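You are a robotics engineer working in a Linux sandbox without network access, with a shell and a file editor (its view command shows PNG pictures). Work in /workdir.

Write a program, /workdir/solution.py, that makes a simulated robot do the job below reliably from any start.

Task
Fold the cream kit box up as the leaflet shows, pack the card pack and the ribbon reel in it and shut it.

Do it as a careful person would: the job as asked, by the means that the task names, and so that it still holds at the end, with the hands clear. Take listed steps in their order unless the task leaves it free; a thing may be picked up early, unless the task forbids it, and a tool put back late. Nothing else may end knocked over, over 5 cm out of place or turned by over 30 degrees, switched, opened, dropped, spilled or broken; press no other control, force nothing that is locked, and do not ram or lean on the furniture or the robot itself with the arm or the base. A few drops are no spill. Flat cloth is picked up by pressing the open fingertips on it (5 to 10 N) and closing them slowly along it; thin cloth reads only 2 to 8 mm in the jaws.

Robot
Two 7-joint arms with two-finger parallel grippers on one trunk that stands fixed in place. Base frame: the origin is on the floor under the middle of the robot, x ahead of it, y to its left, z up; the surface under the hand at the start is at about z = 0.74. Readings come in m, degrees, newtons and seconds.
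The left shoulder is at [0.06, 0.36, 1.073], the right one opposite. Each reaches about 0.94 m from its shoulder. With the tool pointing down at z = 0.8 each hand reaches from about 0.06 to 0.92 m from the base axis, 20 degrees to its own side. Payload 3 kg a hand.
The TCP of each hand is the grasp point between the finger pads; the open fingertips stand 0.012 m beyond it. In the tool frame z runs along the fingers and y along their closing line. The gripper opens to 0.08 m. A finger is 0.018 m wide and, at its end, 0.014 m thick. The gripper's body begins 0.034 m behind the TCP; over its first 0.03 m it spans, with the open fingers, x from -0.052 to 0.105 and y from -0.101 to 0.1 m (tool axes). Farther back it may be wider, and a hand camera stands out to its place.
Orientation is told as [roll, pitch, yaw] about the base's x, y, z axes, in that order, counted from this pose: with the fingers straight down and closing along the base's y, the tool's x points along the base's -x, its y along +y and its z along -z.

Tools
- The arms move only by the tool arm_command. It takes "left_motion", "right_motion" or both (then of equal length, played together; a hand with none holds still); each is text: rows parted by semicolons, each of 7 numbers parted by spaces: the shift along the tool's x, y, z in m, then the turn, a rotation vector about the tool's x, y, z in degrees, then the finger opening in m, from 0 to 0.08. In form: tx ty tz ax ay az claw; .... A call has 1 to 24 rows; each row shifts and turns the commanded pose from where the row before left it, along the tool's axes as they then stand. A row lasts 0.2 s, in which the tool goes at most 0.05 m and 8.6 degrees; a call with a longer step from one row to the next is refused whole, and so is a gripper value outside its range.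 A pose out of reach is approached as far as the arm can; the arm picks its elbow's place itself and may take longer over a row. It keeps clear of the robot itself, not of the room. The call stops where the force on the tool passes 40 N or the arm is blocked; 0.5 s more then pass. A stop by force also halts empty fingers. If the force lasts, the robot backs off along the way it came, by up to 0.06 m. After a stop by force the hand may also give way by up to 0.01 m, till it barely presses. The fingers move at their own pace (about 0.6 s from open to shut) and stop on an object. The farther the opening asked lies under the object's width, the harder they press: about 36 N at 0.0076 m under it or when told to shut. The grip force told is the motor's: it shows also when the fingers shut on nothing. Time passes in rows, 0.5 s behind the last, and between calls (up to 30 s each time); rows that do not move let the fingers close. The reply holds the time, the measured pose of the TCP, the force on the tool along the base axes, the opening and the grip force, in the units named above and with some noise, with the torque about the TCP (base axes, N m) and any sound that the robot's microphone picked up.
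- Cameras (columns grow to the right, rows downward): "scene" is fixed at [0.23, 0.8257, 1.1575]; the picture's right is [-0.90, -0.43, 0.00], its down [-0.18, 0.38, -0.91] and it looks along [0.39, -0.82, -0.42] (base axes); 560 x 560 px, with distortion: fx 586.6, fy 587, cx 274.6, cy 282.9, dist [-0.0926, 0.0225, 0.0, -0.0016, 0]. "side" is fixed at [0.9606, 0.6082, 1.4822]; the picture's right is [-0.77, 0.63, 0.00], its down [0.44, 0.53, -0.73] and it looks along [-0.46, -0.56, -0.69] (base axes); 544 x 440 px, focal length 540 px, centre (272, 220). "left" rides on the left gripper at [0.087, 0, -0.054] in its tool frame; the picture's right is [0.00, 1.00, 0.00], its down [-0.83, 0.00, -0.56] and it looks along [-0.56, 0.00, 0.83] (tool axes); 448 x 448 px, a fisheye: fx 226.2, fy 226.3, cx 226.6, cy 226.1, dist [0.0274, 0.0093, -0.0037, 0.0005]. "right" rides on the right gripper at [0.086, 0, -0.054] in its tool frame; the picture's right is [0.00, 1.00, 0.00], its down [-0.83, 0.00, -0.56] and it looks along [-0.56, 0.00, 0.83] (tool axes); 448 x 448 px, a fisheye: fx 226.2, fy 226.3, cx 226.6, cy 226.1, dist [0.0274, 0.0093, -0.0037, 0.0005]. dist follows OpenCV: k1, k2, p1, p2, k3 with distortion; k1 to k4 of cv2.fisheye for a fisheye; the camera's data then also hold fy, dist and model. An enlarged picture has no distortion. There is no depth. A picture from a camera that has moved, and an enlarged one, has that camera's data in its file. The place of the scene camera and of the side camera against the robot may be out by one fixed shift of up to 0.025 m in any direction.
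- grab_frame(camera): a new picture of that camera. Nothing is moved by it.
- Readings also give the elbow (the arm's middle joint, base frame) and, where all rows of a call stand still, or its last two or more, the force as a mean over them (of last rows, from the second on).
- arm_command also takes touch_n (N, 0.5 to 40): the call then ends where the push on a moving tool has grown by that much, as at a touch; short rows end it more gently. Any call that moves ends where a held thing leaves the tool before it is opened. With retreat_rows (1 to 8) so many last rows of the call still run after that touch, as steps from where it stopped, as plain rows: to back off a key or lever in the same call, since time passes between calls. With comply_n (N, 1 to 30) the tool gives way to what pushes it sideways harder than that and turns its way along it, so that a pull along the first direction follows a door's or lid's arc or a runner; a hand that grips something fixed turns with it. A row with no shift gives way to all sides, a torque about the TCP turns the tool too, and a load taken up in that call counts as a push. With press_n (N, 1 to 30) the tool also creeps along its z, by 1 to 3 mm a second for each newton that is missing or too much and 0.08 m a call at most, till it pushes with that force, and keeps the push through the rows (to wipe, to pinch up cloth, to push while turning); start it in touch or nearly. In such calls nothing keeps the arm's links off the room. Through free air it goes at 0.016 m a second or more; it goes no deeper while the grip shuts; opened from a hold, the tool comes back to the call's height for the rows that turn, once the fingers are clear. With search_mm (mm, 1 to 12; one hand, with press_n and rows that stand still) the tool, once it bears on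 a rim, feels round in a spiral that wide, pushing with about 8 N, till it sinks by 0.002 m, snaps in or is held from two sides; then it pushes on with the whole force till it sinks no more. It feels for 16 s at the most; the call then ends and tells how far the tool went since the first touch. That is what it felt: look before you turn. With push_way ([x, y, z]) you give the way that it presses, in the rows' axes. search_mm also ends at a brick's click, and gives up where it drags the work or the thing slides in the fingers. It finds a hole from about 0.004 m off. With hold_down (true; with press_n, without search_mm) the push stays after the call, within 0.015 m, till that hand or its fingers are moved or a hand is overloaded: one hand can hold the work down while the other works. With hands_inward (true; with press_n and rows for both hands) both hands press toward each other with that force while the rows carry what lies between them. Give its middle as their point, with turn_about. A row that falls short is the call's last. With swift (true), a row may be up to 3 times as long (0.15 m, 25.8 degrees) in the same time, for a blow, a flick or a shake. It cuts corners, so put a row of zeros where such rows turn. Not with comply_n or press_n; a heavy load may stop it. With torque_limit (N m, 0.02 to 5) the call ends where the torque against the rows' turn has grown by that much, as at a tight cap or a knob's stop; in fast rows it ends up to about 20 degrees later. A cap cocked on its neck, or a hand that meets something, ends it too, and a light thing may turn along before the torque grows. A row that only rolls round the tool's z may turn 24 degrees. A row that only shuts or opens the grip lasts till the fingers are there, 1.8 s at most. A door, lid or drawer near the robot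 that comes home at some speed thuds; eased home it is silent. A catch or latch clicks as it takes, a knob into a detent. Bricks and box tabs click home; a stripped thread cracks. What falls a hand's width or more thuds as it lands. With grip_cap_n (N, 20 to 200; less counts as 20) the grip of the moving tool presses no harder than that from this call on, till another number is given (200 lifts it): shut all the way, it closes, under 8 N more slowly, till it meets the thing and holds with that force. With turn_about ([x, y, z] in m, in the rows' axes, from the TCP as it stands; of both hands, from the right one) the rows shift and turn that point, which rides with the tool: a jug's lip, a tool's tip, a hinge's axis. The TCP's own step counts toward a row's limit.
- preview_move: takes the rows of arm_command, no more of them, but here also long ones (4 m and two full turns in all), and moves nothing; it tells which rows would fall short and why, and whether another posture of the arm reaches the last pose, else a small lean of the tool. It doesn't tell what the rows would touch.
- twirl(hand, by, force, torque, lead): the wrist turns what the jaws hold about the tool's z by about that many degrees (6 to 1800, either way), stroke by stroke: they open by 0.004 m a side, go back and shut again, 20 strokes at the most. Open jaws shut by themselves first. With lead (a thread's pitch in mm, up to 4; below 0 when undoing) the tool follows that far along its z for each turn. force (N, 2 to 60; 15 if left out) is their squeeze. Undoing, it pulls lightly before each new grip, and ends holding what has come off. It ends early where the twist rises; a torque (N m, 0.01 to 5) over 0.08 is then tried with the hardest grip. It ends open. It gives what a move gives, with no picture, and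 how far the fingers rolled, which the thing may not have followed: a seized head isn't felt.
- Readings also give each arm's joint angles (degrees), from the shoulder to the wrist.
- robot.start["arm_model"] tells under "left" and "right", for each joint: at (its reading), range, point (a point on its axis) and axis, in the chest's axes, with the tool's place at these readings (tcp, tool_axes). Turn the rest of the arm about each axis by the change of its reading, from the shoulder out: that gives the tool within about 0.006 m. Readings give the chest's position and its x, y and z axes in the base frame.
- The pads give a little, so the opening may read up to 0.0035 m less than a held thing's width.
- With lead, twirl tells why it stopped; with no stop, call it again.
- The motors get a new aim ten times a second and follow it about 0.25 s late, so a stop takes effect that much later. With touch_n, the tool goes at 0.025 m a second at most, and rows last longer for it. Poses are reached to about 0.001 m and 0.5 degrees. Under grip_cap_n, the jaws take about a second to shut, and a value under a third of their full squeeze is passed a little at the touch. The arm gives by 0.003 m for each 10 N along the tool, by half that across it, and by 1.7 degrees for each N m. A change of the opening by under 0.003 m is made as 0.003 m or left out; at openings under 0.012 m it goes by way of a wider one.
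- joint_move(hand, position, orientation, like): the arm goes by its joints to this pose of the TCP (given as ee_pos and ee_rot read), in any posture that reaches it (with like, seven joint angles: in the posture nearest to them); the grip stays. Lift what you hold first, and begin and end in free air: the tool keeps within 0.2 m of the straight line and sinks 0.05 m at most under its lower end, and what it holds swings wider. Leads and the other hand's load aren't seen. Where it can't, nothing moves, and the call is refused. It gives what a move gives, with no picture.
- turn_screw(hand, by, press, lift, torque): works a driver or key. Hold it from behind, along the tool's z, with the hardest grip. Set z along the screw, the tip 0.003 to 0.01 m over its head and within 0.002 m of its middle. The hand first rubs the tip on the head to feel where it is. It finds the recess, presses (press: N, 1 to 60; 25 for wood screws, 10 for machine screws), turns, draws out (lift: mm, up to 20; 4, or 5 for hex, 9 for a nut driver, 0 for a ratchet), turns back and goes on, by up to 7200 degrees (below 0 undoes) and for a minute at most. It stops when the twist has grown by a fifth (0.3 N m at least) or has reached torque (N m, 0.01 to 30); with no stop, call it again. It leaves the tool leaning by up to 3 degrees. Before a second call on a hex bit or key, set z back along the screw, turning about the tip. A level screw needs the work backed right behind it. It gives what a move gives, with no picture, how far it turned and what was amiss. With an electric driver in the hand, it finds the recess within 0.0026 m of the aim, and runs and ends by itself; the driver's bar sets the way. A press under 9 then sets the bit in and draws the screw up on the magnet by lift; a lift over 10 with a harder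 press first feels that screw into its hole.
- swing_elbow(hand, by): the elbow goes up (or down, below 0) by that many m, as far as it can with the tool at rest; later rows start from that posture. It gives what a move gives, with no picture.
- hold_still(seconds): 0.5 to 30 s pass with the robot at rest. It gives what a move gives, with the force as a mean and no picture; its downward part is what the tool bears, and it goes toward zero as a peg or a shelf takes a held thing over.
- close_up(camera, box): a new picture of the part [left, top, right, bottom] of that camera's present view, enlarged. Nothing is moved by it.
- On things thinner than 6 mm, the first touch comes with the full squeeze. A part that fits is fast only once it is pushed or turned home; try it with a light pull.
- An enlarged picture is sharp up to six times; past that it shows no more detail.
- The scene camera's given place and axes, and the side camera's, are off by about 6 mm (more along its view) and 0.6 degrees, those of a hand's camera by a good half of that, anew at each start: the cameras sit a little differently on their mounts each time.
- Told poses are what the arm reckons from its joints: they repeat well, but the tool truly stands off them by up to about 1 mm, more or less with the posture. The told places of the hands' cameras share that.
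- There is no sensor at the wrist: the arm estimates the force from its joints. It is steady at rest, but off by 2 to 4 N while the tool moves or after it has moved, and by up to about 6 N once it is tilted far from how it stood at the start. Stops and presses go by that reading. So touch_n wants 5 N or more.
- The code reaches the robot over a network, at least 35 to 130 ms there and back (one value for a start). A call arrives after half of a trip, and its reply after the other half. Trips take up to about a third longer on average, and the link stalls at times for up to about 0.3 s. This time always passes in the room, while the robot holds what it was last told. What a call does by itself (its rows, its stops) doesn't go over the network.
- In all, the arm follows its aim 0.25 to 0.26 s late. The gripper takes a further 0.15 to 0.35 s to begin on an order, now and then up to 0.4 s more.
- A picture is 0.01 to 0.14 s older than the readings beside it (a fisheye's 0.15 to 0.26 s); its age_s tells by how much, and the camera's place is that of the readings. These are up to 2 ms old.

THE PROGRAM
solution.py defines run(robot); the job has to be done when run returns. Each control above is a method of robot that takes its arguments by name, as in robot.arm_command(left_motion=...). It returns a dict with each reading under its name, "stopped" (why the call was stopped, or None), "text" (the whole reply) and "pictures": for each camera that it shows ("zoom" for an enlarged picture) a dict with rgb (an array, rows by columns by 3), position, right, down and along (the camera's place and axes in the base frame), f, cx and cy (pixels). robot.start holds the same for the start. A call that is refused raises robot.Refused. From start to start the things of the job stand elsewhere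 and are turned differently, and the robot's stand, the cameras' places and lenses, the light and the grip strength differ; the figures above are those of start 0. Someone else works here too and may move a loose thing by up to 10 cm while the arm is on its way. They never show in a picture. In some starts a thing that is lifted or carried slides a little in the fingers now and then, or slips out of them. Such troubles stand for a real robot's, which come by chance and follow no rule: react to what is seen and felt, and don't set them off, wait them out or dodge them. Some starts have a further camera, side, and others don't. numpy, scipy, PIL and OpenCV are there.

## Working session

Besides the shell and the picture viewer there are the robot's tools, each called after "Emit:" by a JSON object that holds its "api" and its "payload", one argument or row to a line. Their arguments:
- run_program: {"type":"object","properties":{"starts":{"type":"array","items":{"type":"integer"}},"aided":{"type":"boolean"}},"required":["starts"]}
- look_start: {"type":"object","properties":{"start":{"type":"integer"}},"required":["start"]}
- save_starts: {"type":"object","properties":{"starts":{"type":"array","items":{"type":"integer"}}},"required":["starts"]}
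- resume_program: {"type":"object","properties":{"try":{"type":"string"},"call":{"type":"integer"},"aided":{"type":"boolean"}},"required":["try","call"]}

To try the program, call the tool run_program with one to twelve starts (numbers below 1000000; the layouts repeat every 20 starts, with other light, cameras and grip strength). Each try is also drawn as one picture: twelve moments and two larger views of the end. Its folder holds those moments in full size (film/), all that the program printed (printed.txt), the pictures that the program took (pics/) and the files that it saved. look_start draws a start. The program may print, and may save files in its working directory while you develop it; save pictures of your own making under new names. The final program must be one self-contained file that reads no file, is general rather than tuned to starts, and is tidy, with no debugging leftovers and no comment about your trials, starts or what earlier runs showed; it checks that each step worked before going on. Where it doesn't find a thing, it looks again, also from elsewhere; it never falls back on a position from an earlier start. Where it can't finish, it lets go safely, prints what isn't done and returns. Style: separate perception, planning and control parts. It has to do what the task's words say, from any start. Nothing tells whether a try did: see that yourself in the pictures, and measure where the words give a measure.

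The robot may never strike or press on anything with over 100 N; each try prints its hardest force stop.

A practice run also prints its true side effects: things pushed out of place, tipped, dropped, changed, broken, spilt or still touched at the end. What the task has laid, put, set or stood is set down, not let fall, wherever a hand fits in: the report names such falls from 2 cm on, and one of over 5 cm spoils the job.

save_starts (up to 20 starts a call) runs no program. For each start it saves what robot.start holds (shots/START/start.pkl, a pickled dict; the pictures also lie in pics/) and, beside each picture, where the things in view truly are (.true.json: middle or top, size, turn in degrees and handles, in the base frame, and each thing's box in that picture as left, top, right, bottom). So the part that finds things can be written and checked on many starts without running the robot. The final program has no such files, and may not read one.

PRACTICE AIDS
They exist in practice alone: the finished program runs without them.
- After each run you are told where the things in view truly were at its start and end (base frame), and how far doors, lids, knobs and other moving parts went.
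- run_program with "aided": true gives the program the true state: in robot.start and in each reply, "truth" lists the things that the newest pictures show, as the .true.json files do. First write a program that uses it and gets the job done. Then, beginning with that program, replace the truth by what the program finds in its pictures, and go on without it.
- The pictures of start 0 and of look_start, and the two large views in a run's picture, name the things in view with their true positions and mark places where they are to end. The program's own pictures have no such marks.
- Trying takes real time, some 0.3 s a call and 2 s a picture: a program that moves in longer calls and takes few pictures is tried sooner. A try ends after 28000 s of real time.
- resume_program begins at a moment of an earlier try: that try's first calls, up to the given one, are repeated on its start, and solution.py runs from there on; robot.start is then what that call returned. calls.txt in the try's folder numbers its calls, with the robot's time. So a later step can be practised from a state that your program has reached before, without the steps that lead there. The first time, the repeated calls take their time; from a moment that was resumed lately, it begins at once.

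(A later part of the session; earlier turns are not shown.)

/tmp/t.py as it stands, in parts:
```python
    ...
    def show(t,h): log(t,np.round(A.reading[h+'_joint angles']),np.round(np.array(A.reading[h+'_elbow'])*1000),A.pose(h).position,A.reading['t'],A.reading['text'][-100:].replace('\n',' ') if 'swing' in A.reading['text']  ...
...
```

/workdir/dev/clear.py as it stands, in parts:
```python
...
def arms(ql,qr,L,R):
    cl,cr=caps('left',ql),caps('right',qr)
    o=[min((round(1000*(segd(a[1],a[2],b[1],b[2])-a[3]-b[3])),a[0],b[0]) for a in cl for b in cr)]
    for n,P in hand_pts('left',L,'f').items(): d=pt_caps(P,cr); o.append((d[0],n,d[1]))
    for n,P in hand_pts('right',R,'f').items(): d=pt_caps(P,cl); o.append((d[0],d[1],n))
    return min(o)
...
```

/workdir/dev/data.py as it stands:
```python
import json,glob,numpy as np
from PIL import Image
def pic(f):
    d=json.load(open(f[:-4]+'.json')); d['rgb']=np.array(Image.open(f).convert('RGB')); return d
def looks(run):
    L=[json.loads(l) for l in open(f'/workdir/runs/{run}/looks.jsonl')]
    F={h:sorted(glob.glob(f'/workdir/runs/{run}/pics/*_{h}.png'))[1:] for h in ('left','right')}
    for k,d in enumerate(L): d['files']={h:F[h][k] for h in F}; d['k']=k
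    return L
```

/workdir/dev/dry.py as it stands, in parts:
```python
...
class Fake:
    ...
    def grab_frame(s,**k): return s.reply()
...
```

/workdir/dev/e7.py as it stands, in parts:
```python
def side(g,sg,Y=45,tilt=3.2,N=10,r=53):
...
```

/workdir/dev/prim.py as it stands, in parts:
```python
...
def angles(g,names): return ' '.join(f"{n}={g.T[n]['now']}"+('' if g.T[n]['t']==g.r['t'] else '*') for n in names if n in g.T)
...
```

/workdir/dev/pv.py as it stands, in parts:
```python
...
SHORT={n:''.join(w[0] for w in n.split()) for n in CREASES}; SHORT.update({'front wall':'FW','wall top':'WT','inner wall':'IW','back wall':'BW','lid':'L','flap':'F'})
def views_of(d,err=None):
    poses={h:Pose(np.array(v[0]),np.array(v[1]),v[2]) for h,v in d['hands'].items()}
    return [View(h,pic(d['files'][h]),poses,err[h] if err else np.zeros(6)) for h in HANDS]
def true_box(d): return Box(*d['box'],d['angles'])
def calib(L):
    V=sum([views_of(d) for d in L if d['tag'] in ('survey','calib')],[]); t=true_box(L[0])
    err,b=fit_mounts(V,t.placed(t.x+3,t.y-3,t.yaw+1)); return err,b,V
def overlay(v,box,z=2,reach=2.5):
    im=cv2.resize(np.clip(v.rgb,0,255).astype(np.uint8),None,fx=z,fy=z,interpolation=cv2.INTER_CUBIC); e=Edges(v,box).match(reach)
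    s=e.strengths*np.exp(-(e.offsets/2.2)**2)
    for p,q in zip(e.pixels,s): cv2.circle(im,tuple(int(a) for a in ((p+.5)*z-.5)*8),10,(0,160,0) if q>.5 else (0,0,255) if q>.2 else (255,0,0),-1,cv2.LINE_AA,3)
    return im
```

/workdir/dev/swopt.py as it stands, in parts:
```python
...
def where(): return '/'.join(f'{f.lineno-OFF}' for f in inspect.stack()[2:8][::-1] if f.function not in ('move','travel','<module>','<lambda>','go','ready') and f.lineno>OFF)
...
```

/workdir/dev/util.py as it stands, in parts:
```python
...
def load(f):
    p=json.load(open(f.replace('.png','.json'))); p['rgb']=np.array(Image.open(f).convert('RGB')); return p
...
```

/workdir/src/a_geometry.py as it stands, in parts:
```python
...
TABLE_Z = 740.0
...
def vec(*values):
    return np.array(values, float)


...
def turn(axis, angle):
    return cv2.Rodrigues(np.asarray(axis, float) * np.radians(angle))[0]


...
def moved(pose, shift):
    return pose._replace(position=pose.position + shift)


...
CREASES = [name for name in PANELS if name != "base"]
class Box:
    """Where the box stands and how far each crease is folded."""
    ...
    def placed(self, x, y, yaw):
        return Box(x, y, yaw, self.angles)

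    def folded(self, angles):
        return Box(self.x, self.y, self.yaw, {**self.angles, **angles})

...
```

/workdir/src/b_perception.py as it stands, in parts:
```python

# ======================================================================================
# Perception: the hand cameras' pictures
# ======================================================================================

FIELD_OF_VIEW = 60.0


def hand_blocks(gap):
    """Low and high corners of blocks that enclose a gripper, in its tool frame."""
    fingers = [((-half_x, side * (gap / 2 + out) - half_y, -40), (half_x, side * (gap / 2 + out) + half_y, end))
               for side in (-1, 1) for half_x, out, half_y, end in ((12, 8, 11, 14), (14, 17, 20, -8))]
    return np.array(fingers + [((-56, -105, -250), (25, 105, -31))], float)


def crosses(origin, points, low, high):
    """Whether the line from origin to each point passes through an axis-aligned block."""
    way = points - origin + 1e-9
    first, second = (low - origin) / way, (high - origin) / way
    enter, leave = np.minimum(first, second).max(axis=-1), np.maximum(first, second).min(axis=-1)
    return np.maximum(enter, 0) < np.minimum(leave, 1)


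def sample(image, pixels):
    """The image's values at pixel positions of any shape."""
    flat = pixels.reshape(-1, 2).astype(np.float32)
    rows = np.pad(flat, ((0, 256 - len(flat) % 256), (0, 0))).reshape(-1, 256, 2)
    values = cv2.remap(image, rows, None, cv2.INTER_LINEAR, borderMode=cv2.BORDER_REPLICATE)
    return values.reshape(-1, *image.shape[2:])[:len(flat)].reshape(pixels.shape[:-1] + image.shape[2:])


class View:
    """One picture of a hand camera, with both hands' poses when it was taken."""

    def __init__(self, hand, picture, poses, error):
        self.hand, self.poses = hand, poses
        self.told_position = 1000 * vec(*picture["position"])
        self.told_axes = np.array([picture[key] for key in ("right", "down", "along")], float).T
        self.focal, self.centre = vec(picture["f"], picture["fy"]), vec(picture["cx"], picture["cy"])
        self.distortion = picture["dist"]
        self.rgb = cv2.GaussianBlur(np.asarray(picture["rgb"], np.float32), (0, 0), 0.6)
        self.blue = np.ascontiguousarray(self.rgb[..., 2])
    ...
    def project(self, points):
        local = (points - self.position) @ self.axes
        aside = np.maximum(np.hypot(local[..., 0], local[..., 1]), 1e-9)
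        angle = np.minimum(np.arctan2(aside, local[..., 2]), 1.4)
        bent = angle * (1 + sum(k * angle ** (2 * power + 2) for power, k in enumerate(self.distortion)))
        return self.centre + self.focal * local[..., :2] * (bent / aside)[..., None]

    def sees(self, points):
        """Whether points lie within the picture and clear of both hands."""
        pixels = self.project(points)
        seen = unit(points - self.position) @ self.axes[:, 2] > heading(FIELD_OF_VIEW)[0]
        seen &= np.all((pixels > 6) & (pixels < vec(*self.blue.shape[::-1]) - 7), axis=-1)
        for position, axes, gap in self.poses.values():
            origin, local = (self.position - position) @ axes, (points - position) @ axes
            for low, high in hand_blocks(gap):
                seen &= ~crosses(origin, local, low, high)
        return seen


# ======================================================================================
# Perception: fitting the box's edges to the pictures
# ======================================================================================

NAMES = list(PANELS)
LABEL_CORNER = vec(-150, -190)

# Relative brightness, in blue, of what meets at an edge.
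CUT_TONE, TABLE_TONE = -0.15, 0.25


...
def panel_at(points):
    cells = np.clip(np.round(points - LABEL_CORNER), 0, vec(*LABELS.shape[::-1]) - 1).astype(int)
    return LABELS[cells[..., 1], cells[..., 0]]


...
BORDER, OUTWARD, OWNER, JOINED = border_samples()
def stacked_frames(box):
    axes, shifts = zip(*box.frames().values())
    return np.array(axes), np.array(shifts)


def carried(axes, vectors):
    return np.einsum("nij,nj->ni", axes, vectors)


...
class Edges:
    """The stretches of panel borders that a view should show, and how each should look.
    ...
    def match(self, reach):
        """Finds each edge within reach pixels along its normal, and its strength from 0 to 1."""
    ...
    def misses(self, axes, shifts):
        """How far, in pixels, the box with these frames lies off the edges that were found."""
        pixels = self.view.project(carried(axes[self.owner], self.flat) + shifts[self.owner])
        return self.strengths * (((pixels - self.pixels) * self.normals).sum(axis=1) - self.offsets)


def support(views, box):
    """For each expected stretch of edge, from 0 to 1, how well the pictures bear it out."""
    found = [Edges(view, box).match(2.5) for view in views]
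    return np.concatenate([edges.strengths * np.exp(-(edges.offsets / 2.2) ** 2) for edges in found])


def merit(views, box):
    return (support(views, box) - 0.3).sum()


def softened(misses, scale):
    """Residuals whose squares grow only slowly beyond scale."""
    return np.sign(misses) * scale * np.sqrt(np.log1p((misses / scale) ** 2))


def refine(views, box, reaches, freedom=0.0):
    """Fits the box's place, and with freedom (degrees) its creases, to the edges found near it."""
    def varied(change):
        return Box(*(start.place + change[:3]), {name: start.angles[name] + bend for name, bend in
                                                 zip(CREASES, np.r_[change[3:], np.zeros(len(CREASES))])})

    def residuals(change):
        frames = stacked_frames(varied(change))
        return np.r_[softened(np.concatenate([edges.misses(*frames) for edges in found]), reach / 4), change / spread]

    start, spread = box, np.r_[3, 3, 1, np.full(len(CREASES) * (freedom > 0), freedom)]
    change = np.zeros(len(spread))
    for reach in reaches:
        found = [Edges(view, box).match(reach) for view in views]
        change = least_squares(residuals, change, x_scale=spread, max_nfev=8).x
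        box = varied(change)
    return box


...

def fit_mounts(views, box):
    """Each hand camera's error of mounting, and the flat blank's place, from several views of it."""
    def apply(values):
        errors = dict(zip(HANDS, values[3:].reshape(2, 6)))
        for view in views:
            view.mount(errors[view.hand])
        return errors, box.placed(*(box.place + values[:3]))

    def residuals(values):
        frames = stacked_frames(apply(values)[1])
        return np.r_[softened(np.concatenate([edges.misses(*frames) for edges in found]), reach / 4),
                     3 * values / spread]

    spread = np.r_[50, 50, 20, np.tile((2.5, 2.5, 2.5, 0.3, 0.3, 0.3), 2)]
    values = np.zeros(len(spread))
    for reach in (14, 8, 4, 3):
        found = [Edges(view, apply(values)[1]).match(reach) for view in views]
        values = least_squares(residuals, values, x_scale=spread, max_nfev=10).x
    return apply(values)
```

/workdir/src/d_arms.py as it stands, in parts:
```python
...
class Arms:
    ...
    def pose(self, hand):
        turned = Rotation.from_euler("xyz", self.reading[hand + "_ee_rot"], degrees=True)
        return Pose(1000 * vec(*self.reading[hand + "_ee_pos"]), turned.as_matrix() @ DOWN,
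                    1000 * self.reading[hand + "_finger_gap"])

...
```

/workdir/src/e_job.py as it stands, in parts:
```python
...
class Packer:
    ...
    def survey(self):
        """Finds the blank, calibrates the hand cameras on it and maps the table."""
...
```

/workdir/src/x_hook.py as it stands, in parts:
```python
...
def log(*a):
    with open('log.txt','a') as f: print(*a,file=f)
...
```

View /tmp/o.png

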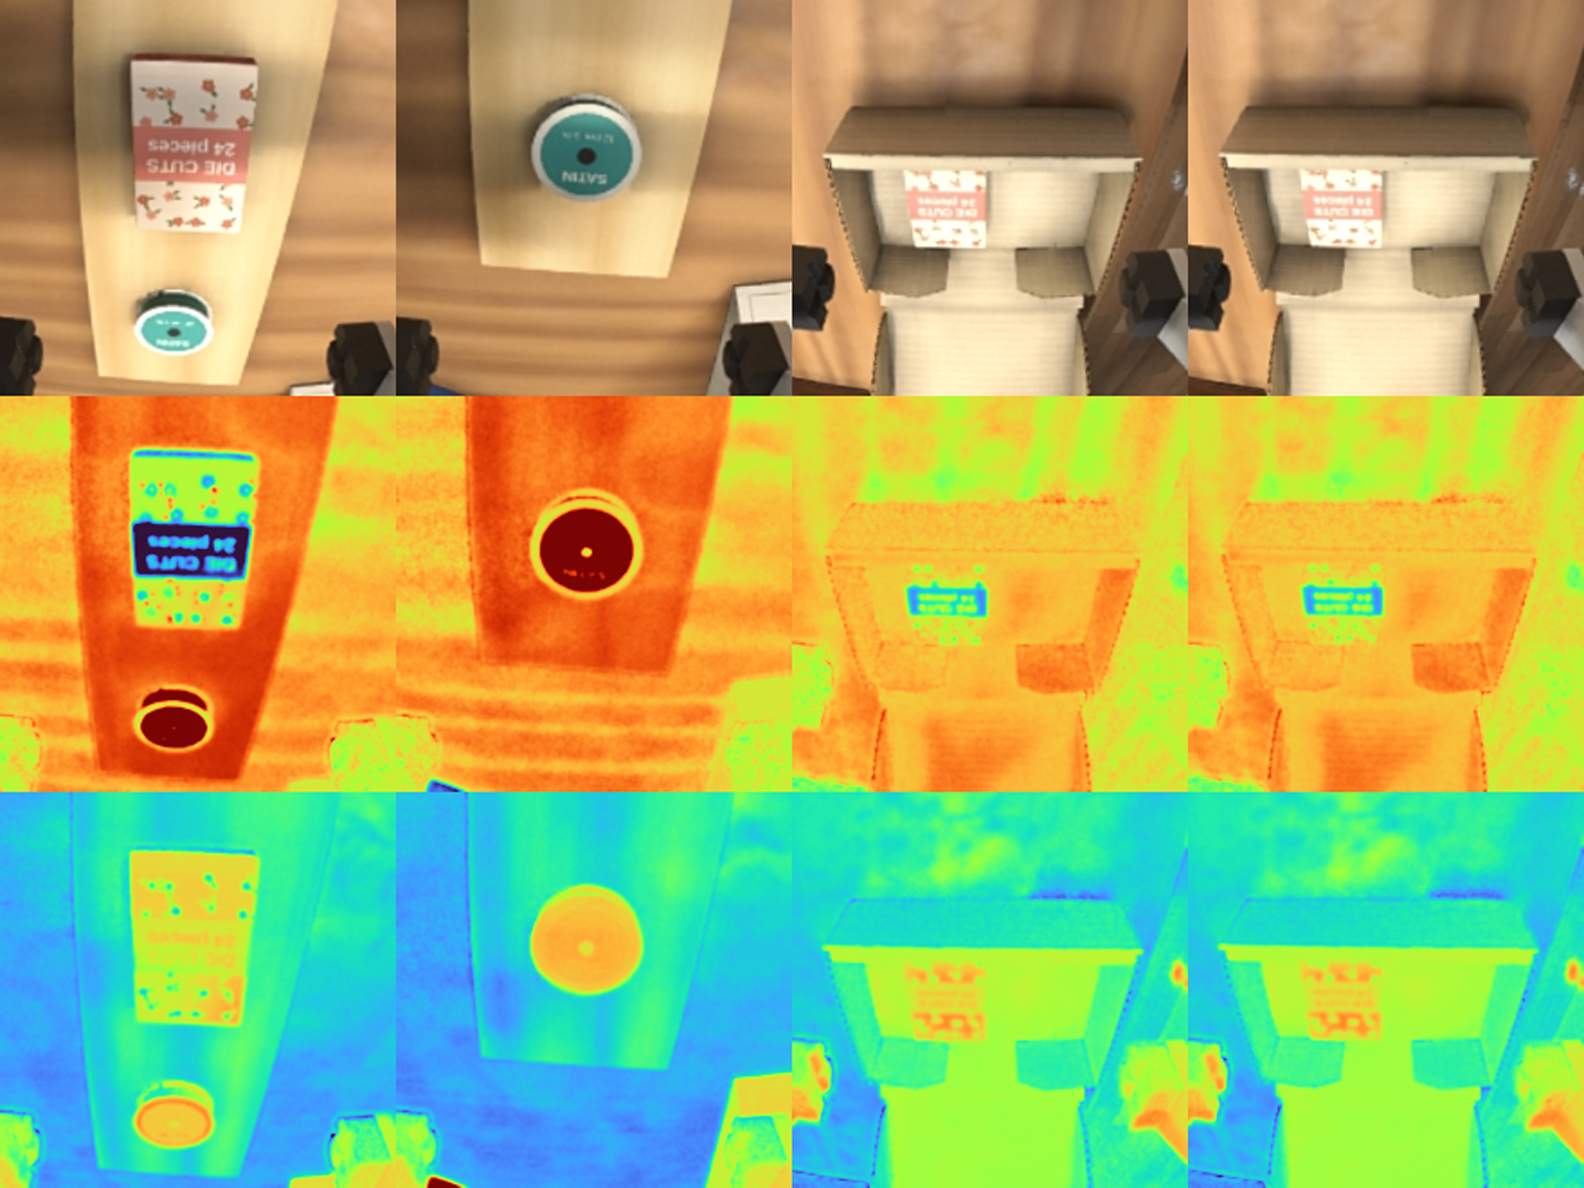

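```bash
cd /workdir && python3 - <<'E'
s=open('src/b_perception.py').read()
s=s.replace('''            for low, high in hand_blocks(gap):
                seen &= ~crosses(origin, local, low, high)
        return seen
''','''            for low, high in hand_blocks(gap):
                seen &= ~crosses(origin, local, low, high)
        return seen

    def colours(self, points):
        """The logarithms of red, green and blue at points; NaN where they are out of sight."""
        return np.where(self.sees(points), np.moveaxis(np.log(sample(self.rgb, self.project(points)) + 4), -1, 0),
                        np.nan)


def level_grid(centre, count, cell):
    """A level square of points round centre, count cells to each side."""
    steps = np.arange(-count, count + 1) * cell
    return centre + steps[:, None, None] * X + steps[:, None] * Y
''')
a=s.index('def refine('); b=s.index('def fit_mounts')
s=s[:a]+'''def refine(views, box, reaches, creases=()):
    """Fits the box's place and the named creases to the edges found near it."""
    def varied(change):
        bent = start.folded({name: start.angles[name] + bend for name, bend in zip(creases, change[3:])})
        return bent.placed(*(start.place + change[:3]))

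    def residuals(change):
        frames = stacked_frames(varied(change))
        return np.r_[softened(np.concatenate([edges.misses(*frames) for edges in found]), reach / 4), change / spread]

    start, spread = box, np.r_[3, 3, 1, np.full(len(creases), 3)]
    change = np.zeros(len(spread))
    for reach in reaches:
        found = [Edges(view, box).match(reach) for view in views]
        change = least_squares(residuals, change, x_scale=spread, max_nfev=8).x
        box = varied(change)
    return box


def scan_crease(views, box, name):
    """The box with this crease at another angle, if the pictures bear that out clearly better."""
    best = max((box.folded({name: angle}) for angle in range(-16, 97, 4)), key=lambda trial: merit(views, trial))
    return best if merit(views, best) > merit(views, box) + 5 else box


def measure(views, box, usual):
    """The box near its last place, with the creases that were to go to their usual angles."""
    trials = [box.folded(usual), box] if usual else [box]
    box = max((refine(views, trial, (8, 4)) for trial in trials), key=lambda trial: merit(views, trial))
    box = refine(views, box, (4,), list(usual))
    for name in CREASES:
        if name in usual:
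            box = scan_crease(views, box, name)
    return refine(views, box, (4, 3), list(usual))


def search(views, box, reach, turns):
    """Three likely places near the box's, where its upturned faces are brighter than their surroundings."""
    axes, shifts = stacked_frames(box.placed(0, 0, 0))
    level = np.abs(axes[:, 2, 2]) > 0.6
    use = level[OWNER] & ((JOINED < 0) | ~level[JOINED])
    pairs = np.array([carried(axes[OWNER], BORDER + way * OUTWARD) + shifts[OWNER] for way in (-10, 10)])[:, use]
    heights, layers = np.unique(np.round((pairs[0, :, 2] - TABLE_Z) / 12) * 12, return_inverse=True)
    cell, margin, count = 7.0, 45, int(reach / 7)
    grid = level_grid(box.origin, count + margin, cell)
    maps = np.array([[view.colours(grid + height * Z)[2] for view in views] for height in heights], np.float32)
    windows = np.lib.stride_tricks.sliding_window_view(maps, (2 * count + 1,) * 2, axis=(2, 3))
    yaws, scores = box.yaw + np.arange(-turns, turns + 1, 3), []
    for yaw in yaws:
        inside, outside = (windows[layers, :, cells[:, 0], cells[:, 1]]
                           for cells in np.round(pairs @ turn(Z, yaw).T / cell).astype(int) + margin)
        scores.append(np.nansum(np.clip(inside - outside, -0.7, 0.7), axis=(0, 1)))
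    scores, places = np.array(scores), []
    for _ in range(3):
        best = np.unravel_index(np.argmax(scores), scores.shape)
        places.append(box.placed(*grid[margin + best[1], margin + best[2], :2], yaws[best[0]]))
        scores[tuple(slice(max(index - 2, 0), index + 3) for index in best)] = -np.inf
    return [refine(views, place, (12, 7, 4)) for place in places]


'''+s[b:]
s+='''

# ======================================================================================
# Perception: the table and the goods
# ======================================================================================

def mean_of_seen(values, axis):
    return np.nansum(values, axis) / np.maximum(np.isfinite(values).sum(axis), 1)


def distance_to(mask, cell):
    return cell * cv2.distanceTransform(np.uint8(~mask), cv2.DIST_L2, 5)


class Table:
    """A map of the table: its near edge, and whatever lies on it beside the blank."""

    CELL = 3.0

    def __init__(self, views, box):
        grid = level_grid(vec(560, 60, TABLE_Z), 150, self.CELL)
        self.corner = grid[0, 0, :2]
        x, y = grid[:, 0, 0], grid[0, :, 1]
        beside = distance_to(panel_at(((grid - box.origin) @ box.axes)[..., :2]) >= 0, self.CELL)
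        colours = np.array([view.colours(grid) for view in views])
        colours[..., beside < 9] = np.nan
        colours -= np.ma.median(np.ma.masked_invalid(colours[..., beside < 60]), axis=2).filled(0)[..., None, None]

        shade = np.clip(colours[:, 0][..., np.abs(y - box.y) < 300], -1, 0)
        steps = mean_of_seen(shade[:, 2:] - shade[:, :-2], (0, 2))
        self.near_edge = x[1 + np.argmax(steps * (x[1:-1] < box.x))]

        red, green, _ = mean_of_seen(colours, 0)
        paleness = cv2.GaussianBlur(1.15 * green - red, (0, 0), 0.8)
        on_top = (grid[..., 0] > self.near_edge + 9) & (beside >= 9)
        wood = on_top & (beside < 120) & (np.abs(paleness) < 0.1)
        terms = np.concatenate([grid[..., :2], np.ones(beside.shape + (1,))], axis=-1)
        paleness -= terms @ np.linalg.lstsq(terms[wood], paleness[wood], rcond=None)[0]
        taken = np.uint8(on_top & ((paleness > 0.1) | (paleness < -0.2)))
        taken = cv2.morphologyEx(taken, cv2.MORPH_OPEN, np.ones((3, 3)))
        taken = cv2.morphologyEx(taken, cv2.MORPH_CLOSE, np.ones((9, 9))) > 0
        self.distance = np.minimum(distance_to(taken, self.CELL), 100) - distance_to(~taken, self.CELL)

    def room(self, points):
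        """The distance from points (x, y) to the nearest thing; negative within one."""
        return sample(self.distance, ((points - self.corner) / self.CELL)[..., ::-1])


Goods = namedtuple("Goods", "width tint mark")
Thing = namedtuple("Thing", "top yaw")

# Each is known by a coloured mark in the middle of its top: a pink band, a teal disc.
GOODS = {"card pack": Goods(55.0, (1, -2, 1), (55.0, 28.0)), "ribbon reel": Goods(52.0, (-1, 1, 0), (44.0, 44.0))}
GOODS_HEIGHT = 16.0
BOARD = 8.0
'''
open('src/b_perception.py','w').write(s)
E
cat > /tmp/t4.py <<'E'
exec(open('dev/pv.py').read())
rows=[]
for run in ('062_start11','062_start15','062_start7','058_start2','056_start1'):
    L=looks(run); t=true_box(L[0]); V=views_of(L[0])
    t0=time.time(); c=search(V,Box(540,90,0),240,60); print(run,f'{time.time()-t0:.1f}s',[(np.round(b.place-t.place,1).tolist(),round(float(support(V,b).mean()),2)) for b in c])
    err,box,V=calib(L); t0=time.time(); T=Table(V,box); print('  edge',T.near_edge,f'{time.time()-t0:.1f}s')
    im=cv2.applyColorMap(np.uint8(np.clip(T.distance+30,0,127)*2),cv2.COLORMAP_TURBO)[...,::-1].copy(); im[T.distance<0]//=3
    for n in ('goods board','leaflet'):
        th=L[3]['things'][n]; h=vec(*th['size'][:2])*500
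        P=vec(*th['centre'][:2])*1000+(np.array([(1,1),(1,-1),(-1,-1),(-1,1)])*h)@turn(Z,th['yaw'])[:2,:2].T
        cv2.polylines(im,[np.int32(((P-T.corner)/T.CELL)[:,::-1]*8)],True,(255,255,255),1,cv2.LINE_AA,3)
    im[int((T.near_edge-T.corner[0])/3)]=0
    rows.append(im[::-1,::-1])
Image.fromarray(np.hstack(rows)).save('/tmp/o.png')
E
python3 /tmp/t4.py
```

```text
062_start11 0.6s [([1.4, -2.5, -0.4], 0.91), ([-119.4, 32.5, -14.7], 0.26), ([-117.8, -97.5, -10.9], 0.19)]
  edge 428.0 0.7sTraceback (most recent call last):
  File "/tmp/t4.py", line 9, in <module>
    th=L[3]['things'][n]; h=vec(*th['size'][:2])*500
                                 ~~^^^^^^^^
TypeError: 'NoneType' object is not subscriptable
```

View /tmp/o.png

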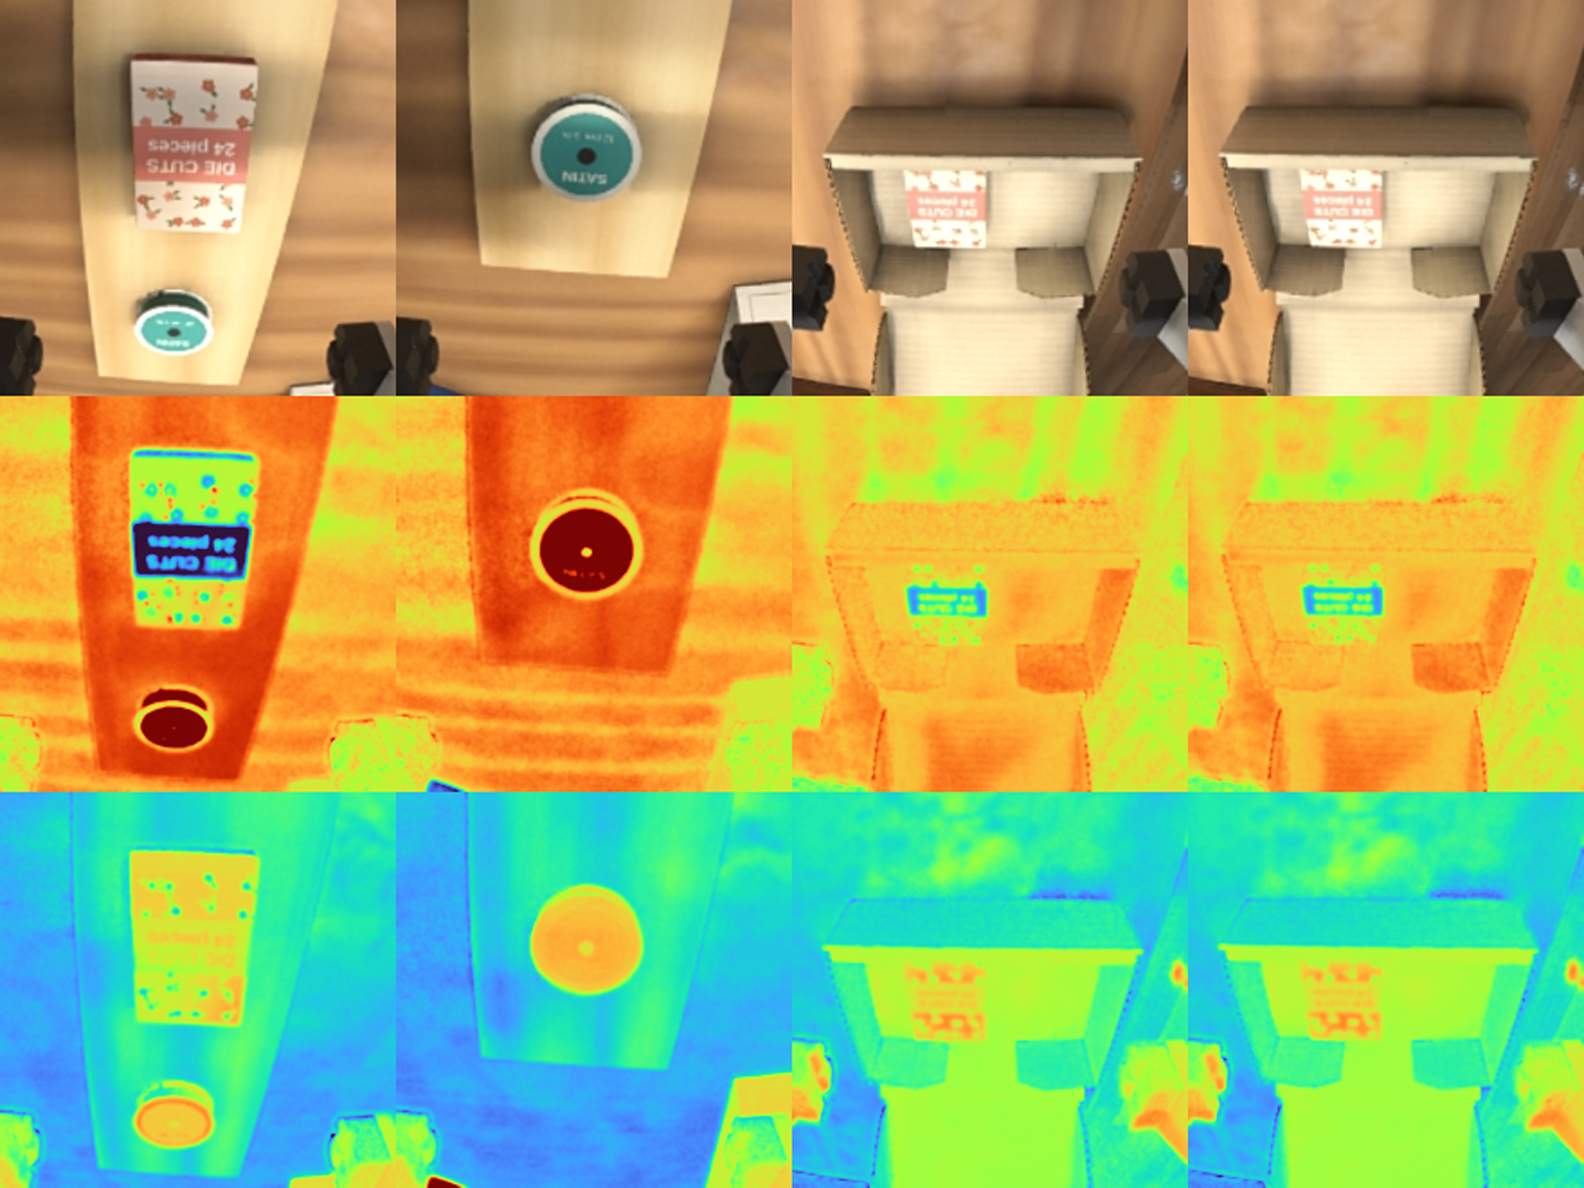

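```bash
cd /workdir && sed -i "s/th=L\[3\]\['things'\]\[n\];/th=next(d['things'][n] for d in L if d['things'][n]);/" /tmp/t4.py && python3 /tmp/t4.py
```

```text
062_start11 0.6s [([1.4, -2.5, -0.4], 0.91), ([-119.4, 32.5, -14.7], 0.26), ([-117.8, -97.5, -10.9], 0.19)]
  edge 428.0 0.7s
062_start15 0.5s [([3.0, -1.7, -0.5], 0.86), ([3.0, -1.6, -0.5], 0.86), ([2.9, -1.8, -0.5], 0.86)]
  edge 227.0 0.7s
062_start7 0.5s [([0.1, 2.3, 0.4], 0.77), ([0.1, 1.7, 0.4], 0.77), ([0.1, 2.1, 0.3], 0.77)]
  edge 326.0 0.7sTraceback (most recent call last):
  File "/tmp/t4.py", line 9, in <module>
    th=next(d['things'][n] for d in L if d['things'][n]); h=vec(*th['size'][:2])*500
StopIteration
```

```bash
cd /workdir && python3 - <<'E'
s=open('/tmp/t4.py').read()
s=s.replace("th=next(d['things'][n] for d in L if d['things'][n]);","th=next(t for t in json.load(open(f'/workdir/shots/{run.split(\"start\")[1]}/pics/000_scene.true.json'))if t['name']==n);")
open('/tmp/t4.py','w').write(s)
E
ls shots/7/pics; head -c 300 shots/7/pics/000_scene.true.json; python3 /tmp/t4.py
```

```text
000_left.json
000_left.png
000_left.true.json
000_right.json
000_right.png
000_right.true.json
000_scene.json
000_scene.png
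000_scene.true.json
000_side.json
000_side.png
000_side.true.json
{"time_s": 0.0, "things": [{"name": "cream kit box", "centre": [0.583, 0.136, 0.741], "size": [0.173, 0.133, 0.003], "yaw": -4.0, "tilt": 0, "foot_top_z": [0.74, 0.743], "box": [149, 298, 268, 352]}, {"name": "card pack", "centre": [0.572, -0.139, 0.756], "size": [0.055, 0.09, 0.016], "yaw": 112.0, 062_start11 0.6s [([1.4, -2.5, -0.4], 0.91), ([-119.4, 32.5, -14.7], 0.26), ([-117.8, -97.5, -10.9], 0.19)]
  edge 428.0 0.7sTraceback (most recent call last):
  File "/tmp/t4.py", line 9, in <module>
    th=next(t for t in json.load(open(f'/workdir/shots/{run.split("start")[1]}/pics/000_scene.true.json'))if t['name']==n); h=vec(*th['size'][:2])*500
  File "/tmp/t4.py", line 9, in <genexpr>
    th=next(t for t in json.load(open(f'/workdir/shots/{run.split("start")[1]}/pics/000_scene.true.json'))if t['name']==n); h=vec(*th['size'][:2])*500
                                                                                                             ~^^^^^^^^
TypeError: string indices must be integers, not 'str'
```

```bash
cd /workdir && cat >> dev/data.py <<'E'
def start_things(start):
    T={}
    for f in glob.glob(f'/workdir/shots/{int(start)%20}/pics/*.true.json'):
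        for t in json.load(open(f))['things']: T[t['name']]=t
    return T
E
python3 - <<'E'
import re
s=open('/tmp/t4.py').read()
s=re.sub(r"th=next\(t for t in .*?==n\);","th=start_things(run.split('start')[1])[n];",s)
open('/tmp/t4.py','w').write(s)
E
python3 /tmp/t4.py
```

```text
062_start11 0.5s [([1.4, -2.5, -0.4], 0.91), ([-119.4, 32.5, -14.7], 0.26), ([-117.8, -97.5, -10.9], 0.19)]
  edge 428.0 0.7sTraceback (most recent call last):
  File "/tmp/t4.py", line 9, in <module>
    th=start_things(run.split('start')[1])[n]; h=vec(*th['size'][:2])*500
       ~~~~~~~~~~~~~~~~~~~~~~~~~~~~~~~~~~~^^^
KeyError: 'leaflet'
```

```bash
cd /workdir && python3 - <<'E'
s=open('/tmp/t4.py').read()
s=s.replace("th=start_things(run.split('start')[1])[n];","th=start_things(run.split('start')[1]).get(n) or L[-1]['things'][n]\n        if not th: continue\n        pass;")
open('/tmp/t4.py','w').write(s)
E
python3 /tmp/t4.py
```

```text
062_start11 0.6s [([1.4, -2.5, -0.4], 0.91), ([-119.4, 32.5, -14.7], 0.26), ([-117.8, -97.5, -10.9], 0.19)]
  edge 428.0 0.6s
062_start15 0.5s [([3.0, -1.7, -0.5], 0.86), ([3.0, -1.6, -0.5], 0.86), ([2.9, -1.8, -0.5], 0.86)]
  edge 227.0 0.6s
062_start7 0.4s [([0.1, 2.3, 0.4], 0.77), ([0.1, 1.7, 0.4], 0.77), ([0.1, 2.1, 0.3], 0.77)]
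  edge 326.0 0.6s
058_start2 0.4s [([1.7, -0.5, -0.2], 0.72), ([1.6, -0.2, -0.2], 0.73), ([1.7, -0.7, -0.2], 0.72)]
  edge 227.0 0.6s
056_start1 0.4s [([-2.7, -2.7, 0.2], 0.76), ([-2.7, -2.9, 0.2], 0.76), ([-2.6, -2.7, 0.2], 0.76)]
  edge 326.0 0.6s
```

View /tmp/o.png

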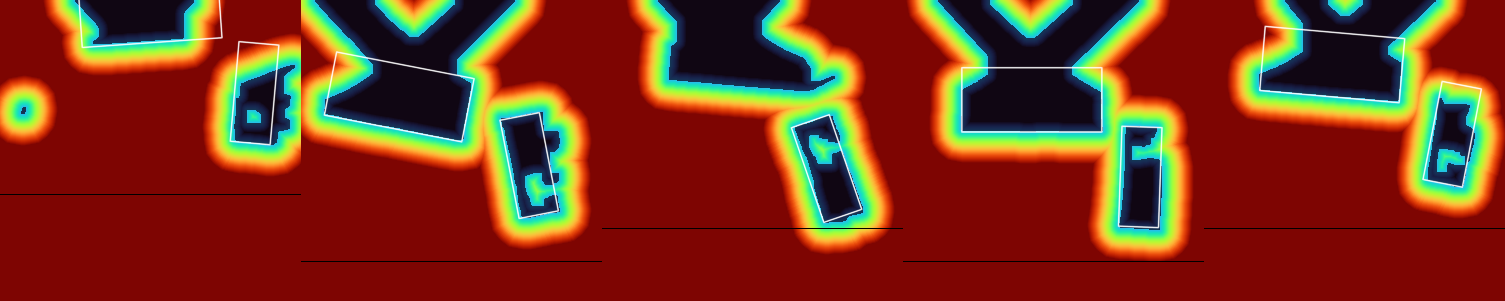

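```bash
cd /workdir && python3 - <<'E'
s=open('src/b_perception.py').read()
s=s.replace('''        taken = cv2.morphologyEx(taken, cv2.MORPH_OPEN, np.ones((3, 3)))
        taken = cv2.morphologyEx(taken, cv2.MORPH_CLOSE, np.ones((9, 9))) > 0
''','''        taken = cv2.morphologyEx(taken, cv2.MORPH_OPEN, np.ones((3, 3)))
        _, blobs, stats, _ = cv2.connectedComponentsWithStats(taken)
        taken &= stats[blobs, cv2.CC_STAT_AREA] > 120
        taken = cv2.morphologyEx(taken, cv2.MORPH_CLOSE, np.ones((21, 21))) > 0
''')
s=s[:s.index('Goods = namedtuple')]+'''Goods = namedtuple("Goods", "width tint mark")
Thing = namedtuple("Thing", "top yaw misfit")

# Each is known by the mark in the middle of its top: a pink band, a teal disc.
GOODS = {"card pack": Goods(55.0, vec(1, -2, 1), vec(27, 53)),
         "ribbon reel": Goods(52.0, vec(-1, 1, 0) / 2.5, vec(44, 44))}
GOODS_HEIGHT = 16.0
BOARD = 8.0


def find_marks(view, name, around, reach):
    """Patches of that thing's colour and size on the level plane round a point.

    The yaw is that of a hand which closes along the patch's length.
    """
    cell = max(0.6, reach / 220)
    grid = level_grid(around, int(reach / cell), cell)
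    colours = view.colours(grid)
    seen = np.isfinite(colours[0])
    if not seen.any():
        return
    colours = np.nan_to_num(colours - np.median(colours[:, seen], axis=1)[:, None, None])
    tint = np.tensordot(GOODS[name].tint, colours, 1) * (colours[2] > -0.9)
    for least in (0.12, 0.17, 0.23, 0.3):
        mask = np.uint8(cv2.GaussianBlur(np.float32(tint > least), (0, 0), 3 / cell) > 0.5)
        for contour in cv2.findContours(mask, cv2.RETR_EXTERNAL, cv2.CHAIN_APPROX_NONE)[0]:
            _, size, _ = cv2.minAreaRect(contour)
            misfit = np.linalg.norm(np.sort(size) * cell / GOODS[name].mark - 1)
            if misfit < 0.3:
                m = cv2.moments(contour)
                top = grid[0, 0] + cell * vec(m["m01"], m["m10"], 0) / m["m00"]
                length = np.degrees(np.arctan2(2 * m["mu11"], m["mu02"] - m["mu20"])) / 2
                yield Thing(top, (length - 30) % 180 - 60 if name == "card pack" else 0.0, misfit)


class Eyes:
    """Takes pictures with the hand cameras and tells what they show."""

    def __init__(self, robot, arms):
        self.robot, self.arms = robot, arms
        self.errors = dict.fromkeys(HANDS, np.zeros(6))
        self.survey, self.latest = [], []

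    def views(self, hands=HANDS):
        poses = {hand: self.arms.pose(hand) for hand in HANDS}
        self.latest = [View(hand, self.robot.grab_frame(camera=hand)["pictures"][hand], poses, self.errors[hand])
                       for hand in hands]
        return self.latest

    def find_blank(self):
        views = self.survey = self.views()
        box = max(search(views, Box(540, 90, 0), 240, 60), key=lambda trial: merit(views, trial))
        return box if borne_out(views, box, 0.45) else None

    def add_views(self):
        self.survey = self.survey + self.views()

    def calibrate(self, box):
        """Corrects the cameras' places by the survey's views; None if these do not agree."""
        errors, box = fit_mounts(self.survey, box)
        if not all(borne_out(self.survey[first:first + 2], box, 0.7) for first in range(0, len(self.survey), 2)):
            return None
        self.errors = errors
        return box

    def map_table(self, box):
        return Table(self.survey, box)

    def follow(self, box, usual):
        """The box, if it is still about where it was."""
        views = self.views()
        box = measure(views, box, usual)
        return box if borne_out(views, box, 0.6) else None

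    def find_box(self, box, usual):
        """The box, even if it has been moved."""
        views = self.views()
        trials = [measure(views, box, usual)]
        if not borne_out(views, trials[0], 0.75):
            places = search(views, box, 140, 36) + search(views, box.folded(usual), 140, 36)
            trials.append(measure(views, max(places, key=lambda trial: merit(views, trial)), usual))
        box = max(trials, key=lambda trial: merit(views, trial))
        return box if borne_out(views, box, 0.55) else None

    def find_thing(self, name, around, reach):
        """That thing, as the latest views show it with its top at the height of around."""
        marks = [mark for view in self.latest for mark in find_marks(view, name, around, reach)]
        return min(marks, key=lambda mark: mark.misfit, default=None)
'''
s=s.replace('''def softened(''','''def borne_out(views, box, least):
    values = support(views, box)
    return len(values) >= 30 and values.mean() > least


def softened(''')
open('src/b_perception.py','w').write(s)
E
cat > dev/tr.py <<'E'
exec(open('dev/pv.py').read())
for run in sys.argv[1:]:
    L=looks(run); err,box,V=calib(L)
    print(run)
    for d in L[3:]:
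        V=views_of(d,err); t=true_box(d)
        if d['tag']=='thing' or d['k']>=34 and d['tag']=='PARK':
            for n in GOODS:
                th=d['things'][n]; p=vec(*th['centre'])*1000+8*Z
                for v in V:
                    t0=time.time(); M=sorted(find_marks(v,n,p+vec(20,-10,0),200 if d['tag']=='thing' else 80),key=lambda m:m.misfit)
                    print('    ',n,v.hand,[(np.round(m.top-p,1)[:2].tolist(),round(float((m.yaw-th['yaw'])%180-90),1),round(float(m.misfit),2)) for m in M[:2]],len(M),f'{time.time()-t0:.1f}s')
        if d['tag']=='thing': continue
        if np.linalg.norm(np.array(d['prior'][:2])-box.place[:2])>12: box=box.placed(*d['prior'][:3])
        prev=L[d['k']-1]
        for n,a in d['prior'][3].items():
            if abs(a-prev['angles'][n])>8: box=box.folded({n:a})
        u=dict(d['expected'] or {})
        if 'back wall' in u and 'lid' not in u: u.update({'flap':47,'far wing':88,'near wing':88})
        t0=time.time(); box=measure(V,box,u); dt=time.time()-t0
        s=support(V,box)
        if d['tag']=='PARK':
            c=max(search(V,box.placed(box.x+60,box.y-70,box.yaw+20),140,36),key=lambda b:merit(V,b)); sr=f'search {np.abs(c.place-box.place).max():.1f}'
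        else: sr=''
        print(d['k'],d['tag'],np.round(box.place-t.place,1),f'{s.mean():.2f} n{len(s)} {dt:.1f}s',sr,' '.join(f"{SHORT[n]}={box.angles[n]:.0f}/{a:.0f}" for n,a in t.angles.items() if abs(a-box.angles[n])>3.5 and n in u))
E
python3 dev/tr.py 062_start11
```

```text
062_start11
3 PARK [ 0.6  0.6 -0.3] 0.97 n348 0.1s search 0.0 
4 look [ 0.5  0.5 -0.3] 0.97 n96 0.1s  
5 PARK [ 0.5  0.3 -0.3] 0.97 n350 0.1s search 0.0 
6 look [ 1.3 -0.  -0.4] 0.89 n154 0.1s  
7 look [ 1.5 -0.7 -0.3] 0.88 n150 0.3s  IW=31/26
8 look [ 0.8 -1.  -0.2] 0.87 n132 0.1s  
9 look [-0.3 -0.6 -0.2] 0.90 n105 0.1s  
10 PARK [ 0.2  0.5 -0.3] 0.97 n334 0.8s search 0.0 
11 look [-0.1 -0.5 -0.3] 0.92 n107 0.1s  
12 look [-0.2 -0.  -0.2] 0.87 n155 0.1s  
13 PARK [ 0.9  0.5 -0.1] 0.93 n482 1.4s search 0.0 
14 look [ 0.7  0.4 -0.2] 0.93 n344 0.1s  
15 PARK [ 0.7  0.7 -0.2] 0.89 n477 1.0s search 0.0 
16 look [ 0.8  1.1 -0.2] 0.74 n330 0.1s  
17 PARK [ 0.8  0.6 -0.2] 0.92 n481 1.0s search 0.0 
18 look [ 0.3 -0.3 -0.2] 0.81 n238 0.3s  
19 PARK [ 0.8  0.9 -0.2] 0.84 n445 0.3s search 0.0 
20 look [ 0.2  0.3 -0.4] 0.67 n243 0.1s  
21 PARK [ 1.3  1.  -0. ] 0.85 n469 0.7s search 0.1 WT=93/80
22 look [ 0.3  0.7 -0.1] 0.71 n137 0.1s  
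23 look [-0.4  1.3 -0.5] 0.70 n149 0.3s  
24 PARK [1.1 1.  0.1] 0.84 n499 0.4s search 0.2 
25 look [1.8 1.1 0.4] 0.72 n184 0.1s  
26 look [1.4 1.3 0.2] 0.74 n184 0.4s  
27 PARK [ 1.1  1.4 -0.2] 0.85 n535 0.4s search 0.1 
28 look [ 0.7  0.9 -0.2] 0.78 n164 0.1s  
29 look [ 0.6  0.8 -0.3] 0.75 n155 0.4s  
30 PARK [ 0.9  1.4 -0.2] 0.83 n536 0.4s search 0.1 
31 look [ 0.3  1.4 -0.3] 0.76 n214 0.1s  
32 PARK [ 0.8  1.1 -0.1] 0.75 n364 1.0s search 0.1 F=51/47
     card pack left [] 0 0.3s
     card pack right [([-0.5, 0.5], 0.3, 0.05), ([-0.5, 0.6], 0.3, 0.13)] 3 0.3s
     ribbon reel left [] 0 0.3s
     ribbon reel right [([-0.1, -0.1], 5.0, 0.01), ([-0.4, -0.1], 5.0, 0.1)] 2 0.3s
     card pack left [([-0.4, -1.5], 0.3, 0.04), ([-0.3, -0.9], 0.5, 0.28)] 2 0.1s
     card pack right [([-0.2, -4.7], -0.6, 0.05), ([0.3, -0.8], -0.6, 0.2)] 2 0.1s
     ribbon reel left [] 0 0.1s
     ribbon reel right [] 0 0.1s
34 PARK [ 1.1  1.  -0.1] 0.82 n363 0.1s search 0.1 
     card pack left [([0.3, -1.5], 1.7, 0.1)] 1 0.3s
     card pack right [] 0 0.3s
     ribbon reel left [] 0 0.3s
     ribbon reel right [([-0.2, 0.3], 5.0, 0.02), ([-0.1, 0.4], 5.0, 0.04)] 4 0.3s
     card pack left [([-0.8, -1.4], -1.6, 0.08), ([-0.5, -0.5], -0.7, 0.3)] 2 0.1s
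     card pack right [([0.4, -3.3], 1.7, 0.04), ([0.6, 0.1], 0.8, 0.17)] 2 0.1s
     ribbon reel left [] 0 0.1s
     ribbon reel right [] 0 0.1s
36 PARK [ 1.   1.2 -0.1] 0.83 n359 0.1s search 0.1 
37 look [ 0.3  1.  -0.4] 0.80 n229 0.1s  
     card pack left [] 0 0.1s
     card pack right [] 0 0.1s
     ribbon reel left [] 0 0.1s
     ribbon reel right [] 0 0.1s
38 PARK [ 2.6  1.  -0.4] 0.62 n367 0.8s search 0.5 
```

```bash
cd /workdir && python3 - <<'E'
exec(open('dev/pv.py').read())
L=looks('062_start11'); err,b,V=calib(L)
ims=[]
for k in (32,38):
    d=L[k]; V=views_of(d,err); t=true_box(d)
    b=refine(V,t,(5,3))
    print(k,b.place-t.place,support(V,b).mean(),len(support(V,b)))
    ims+= [overlay(v,b,z=2)[140:800,150:750] for v in V]
im=np.vstack([np.hstack(ims[0::2]),np.hstack(ims[1::2])])
Image.fromarray(im).save('/tmp/o.png')
E
```

```text
32 [ 0.28  0.6  -0.24] 0.8065633382148157 276
38 [ 1.5   0.68 -0.38] 0.7305629739627613 291
```

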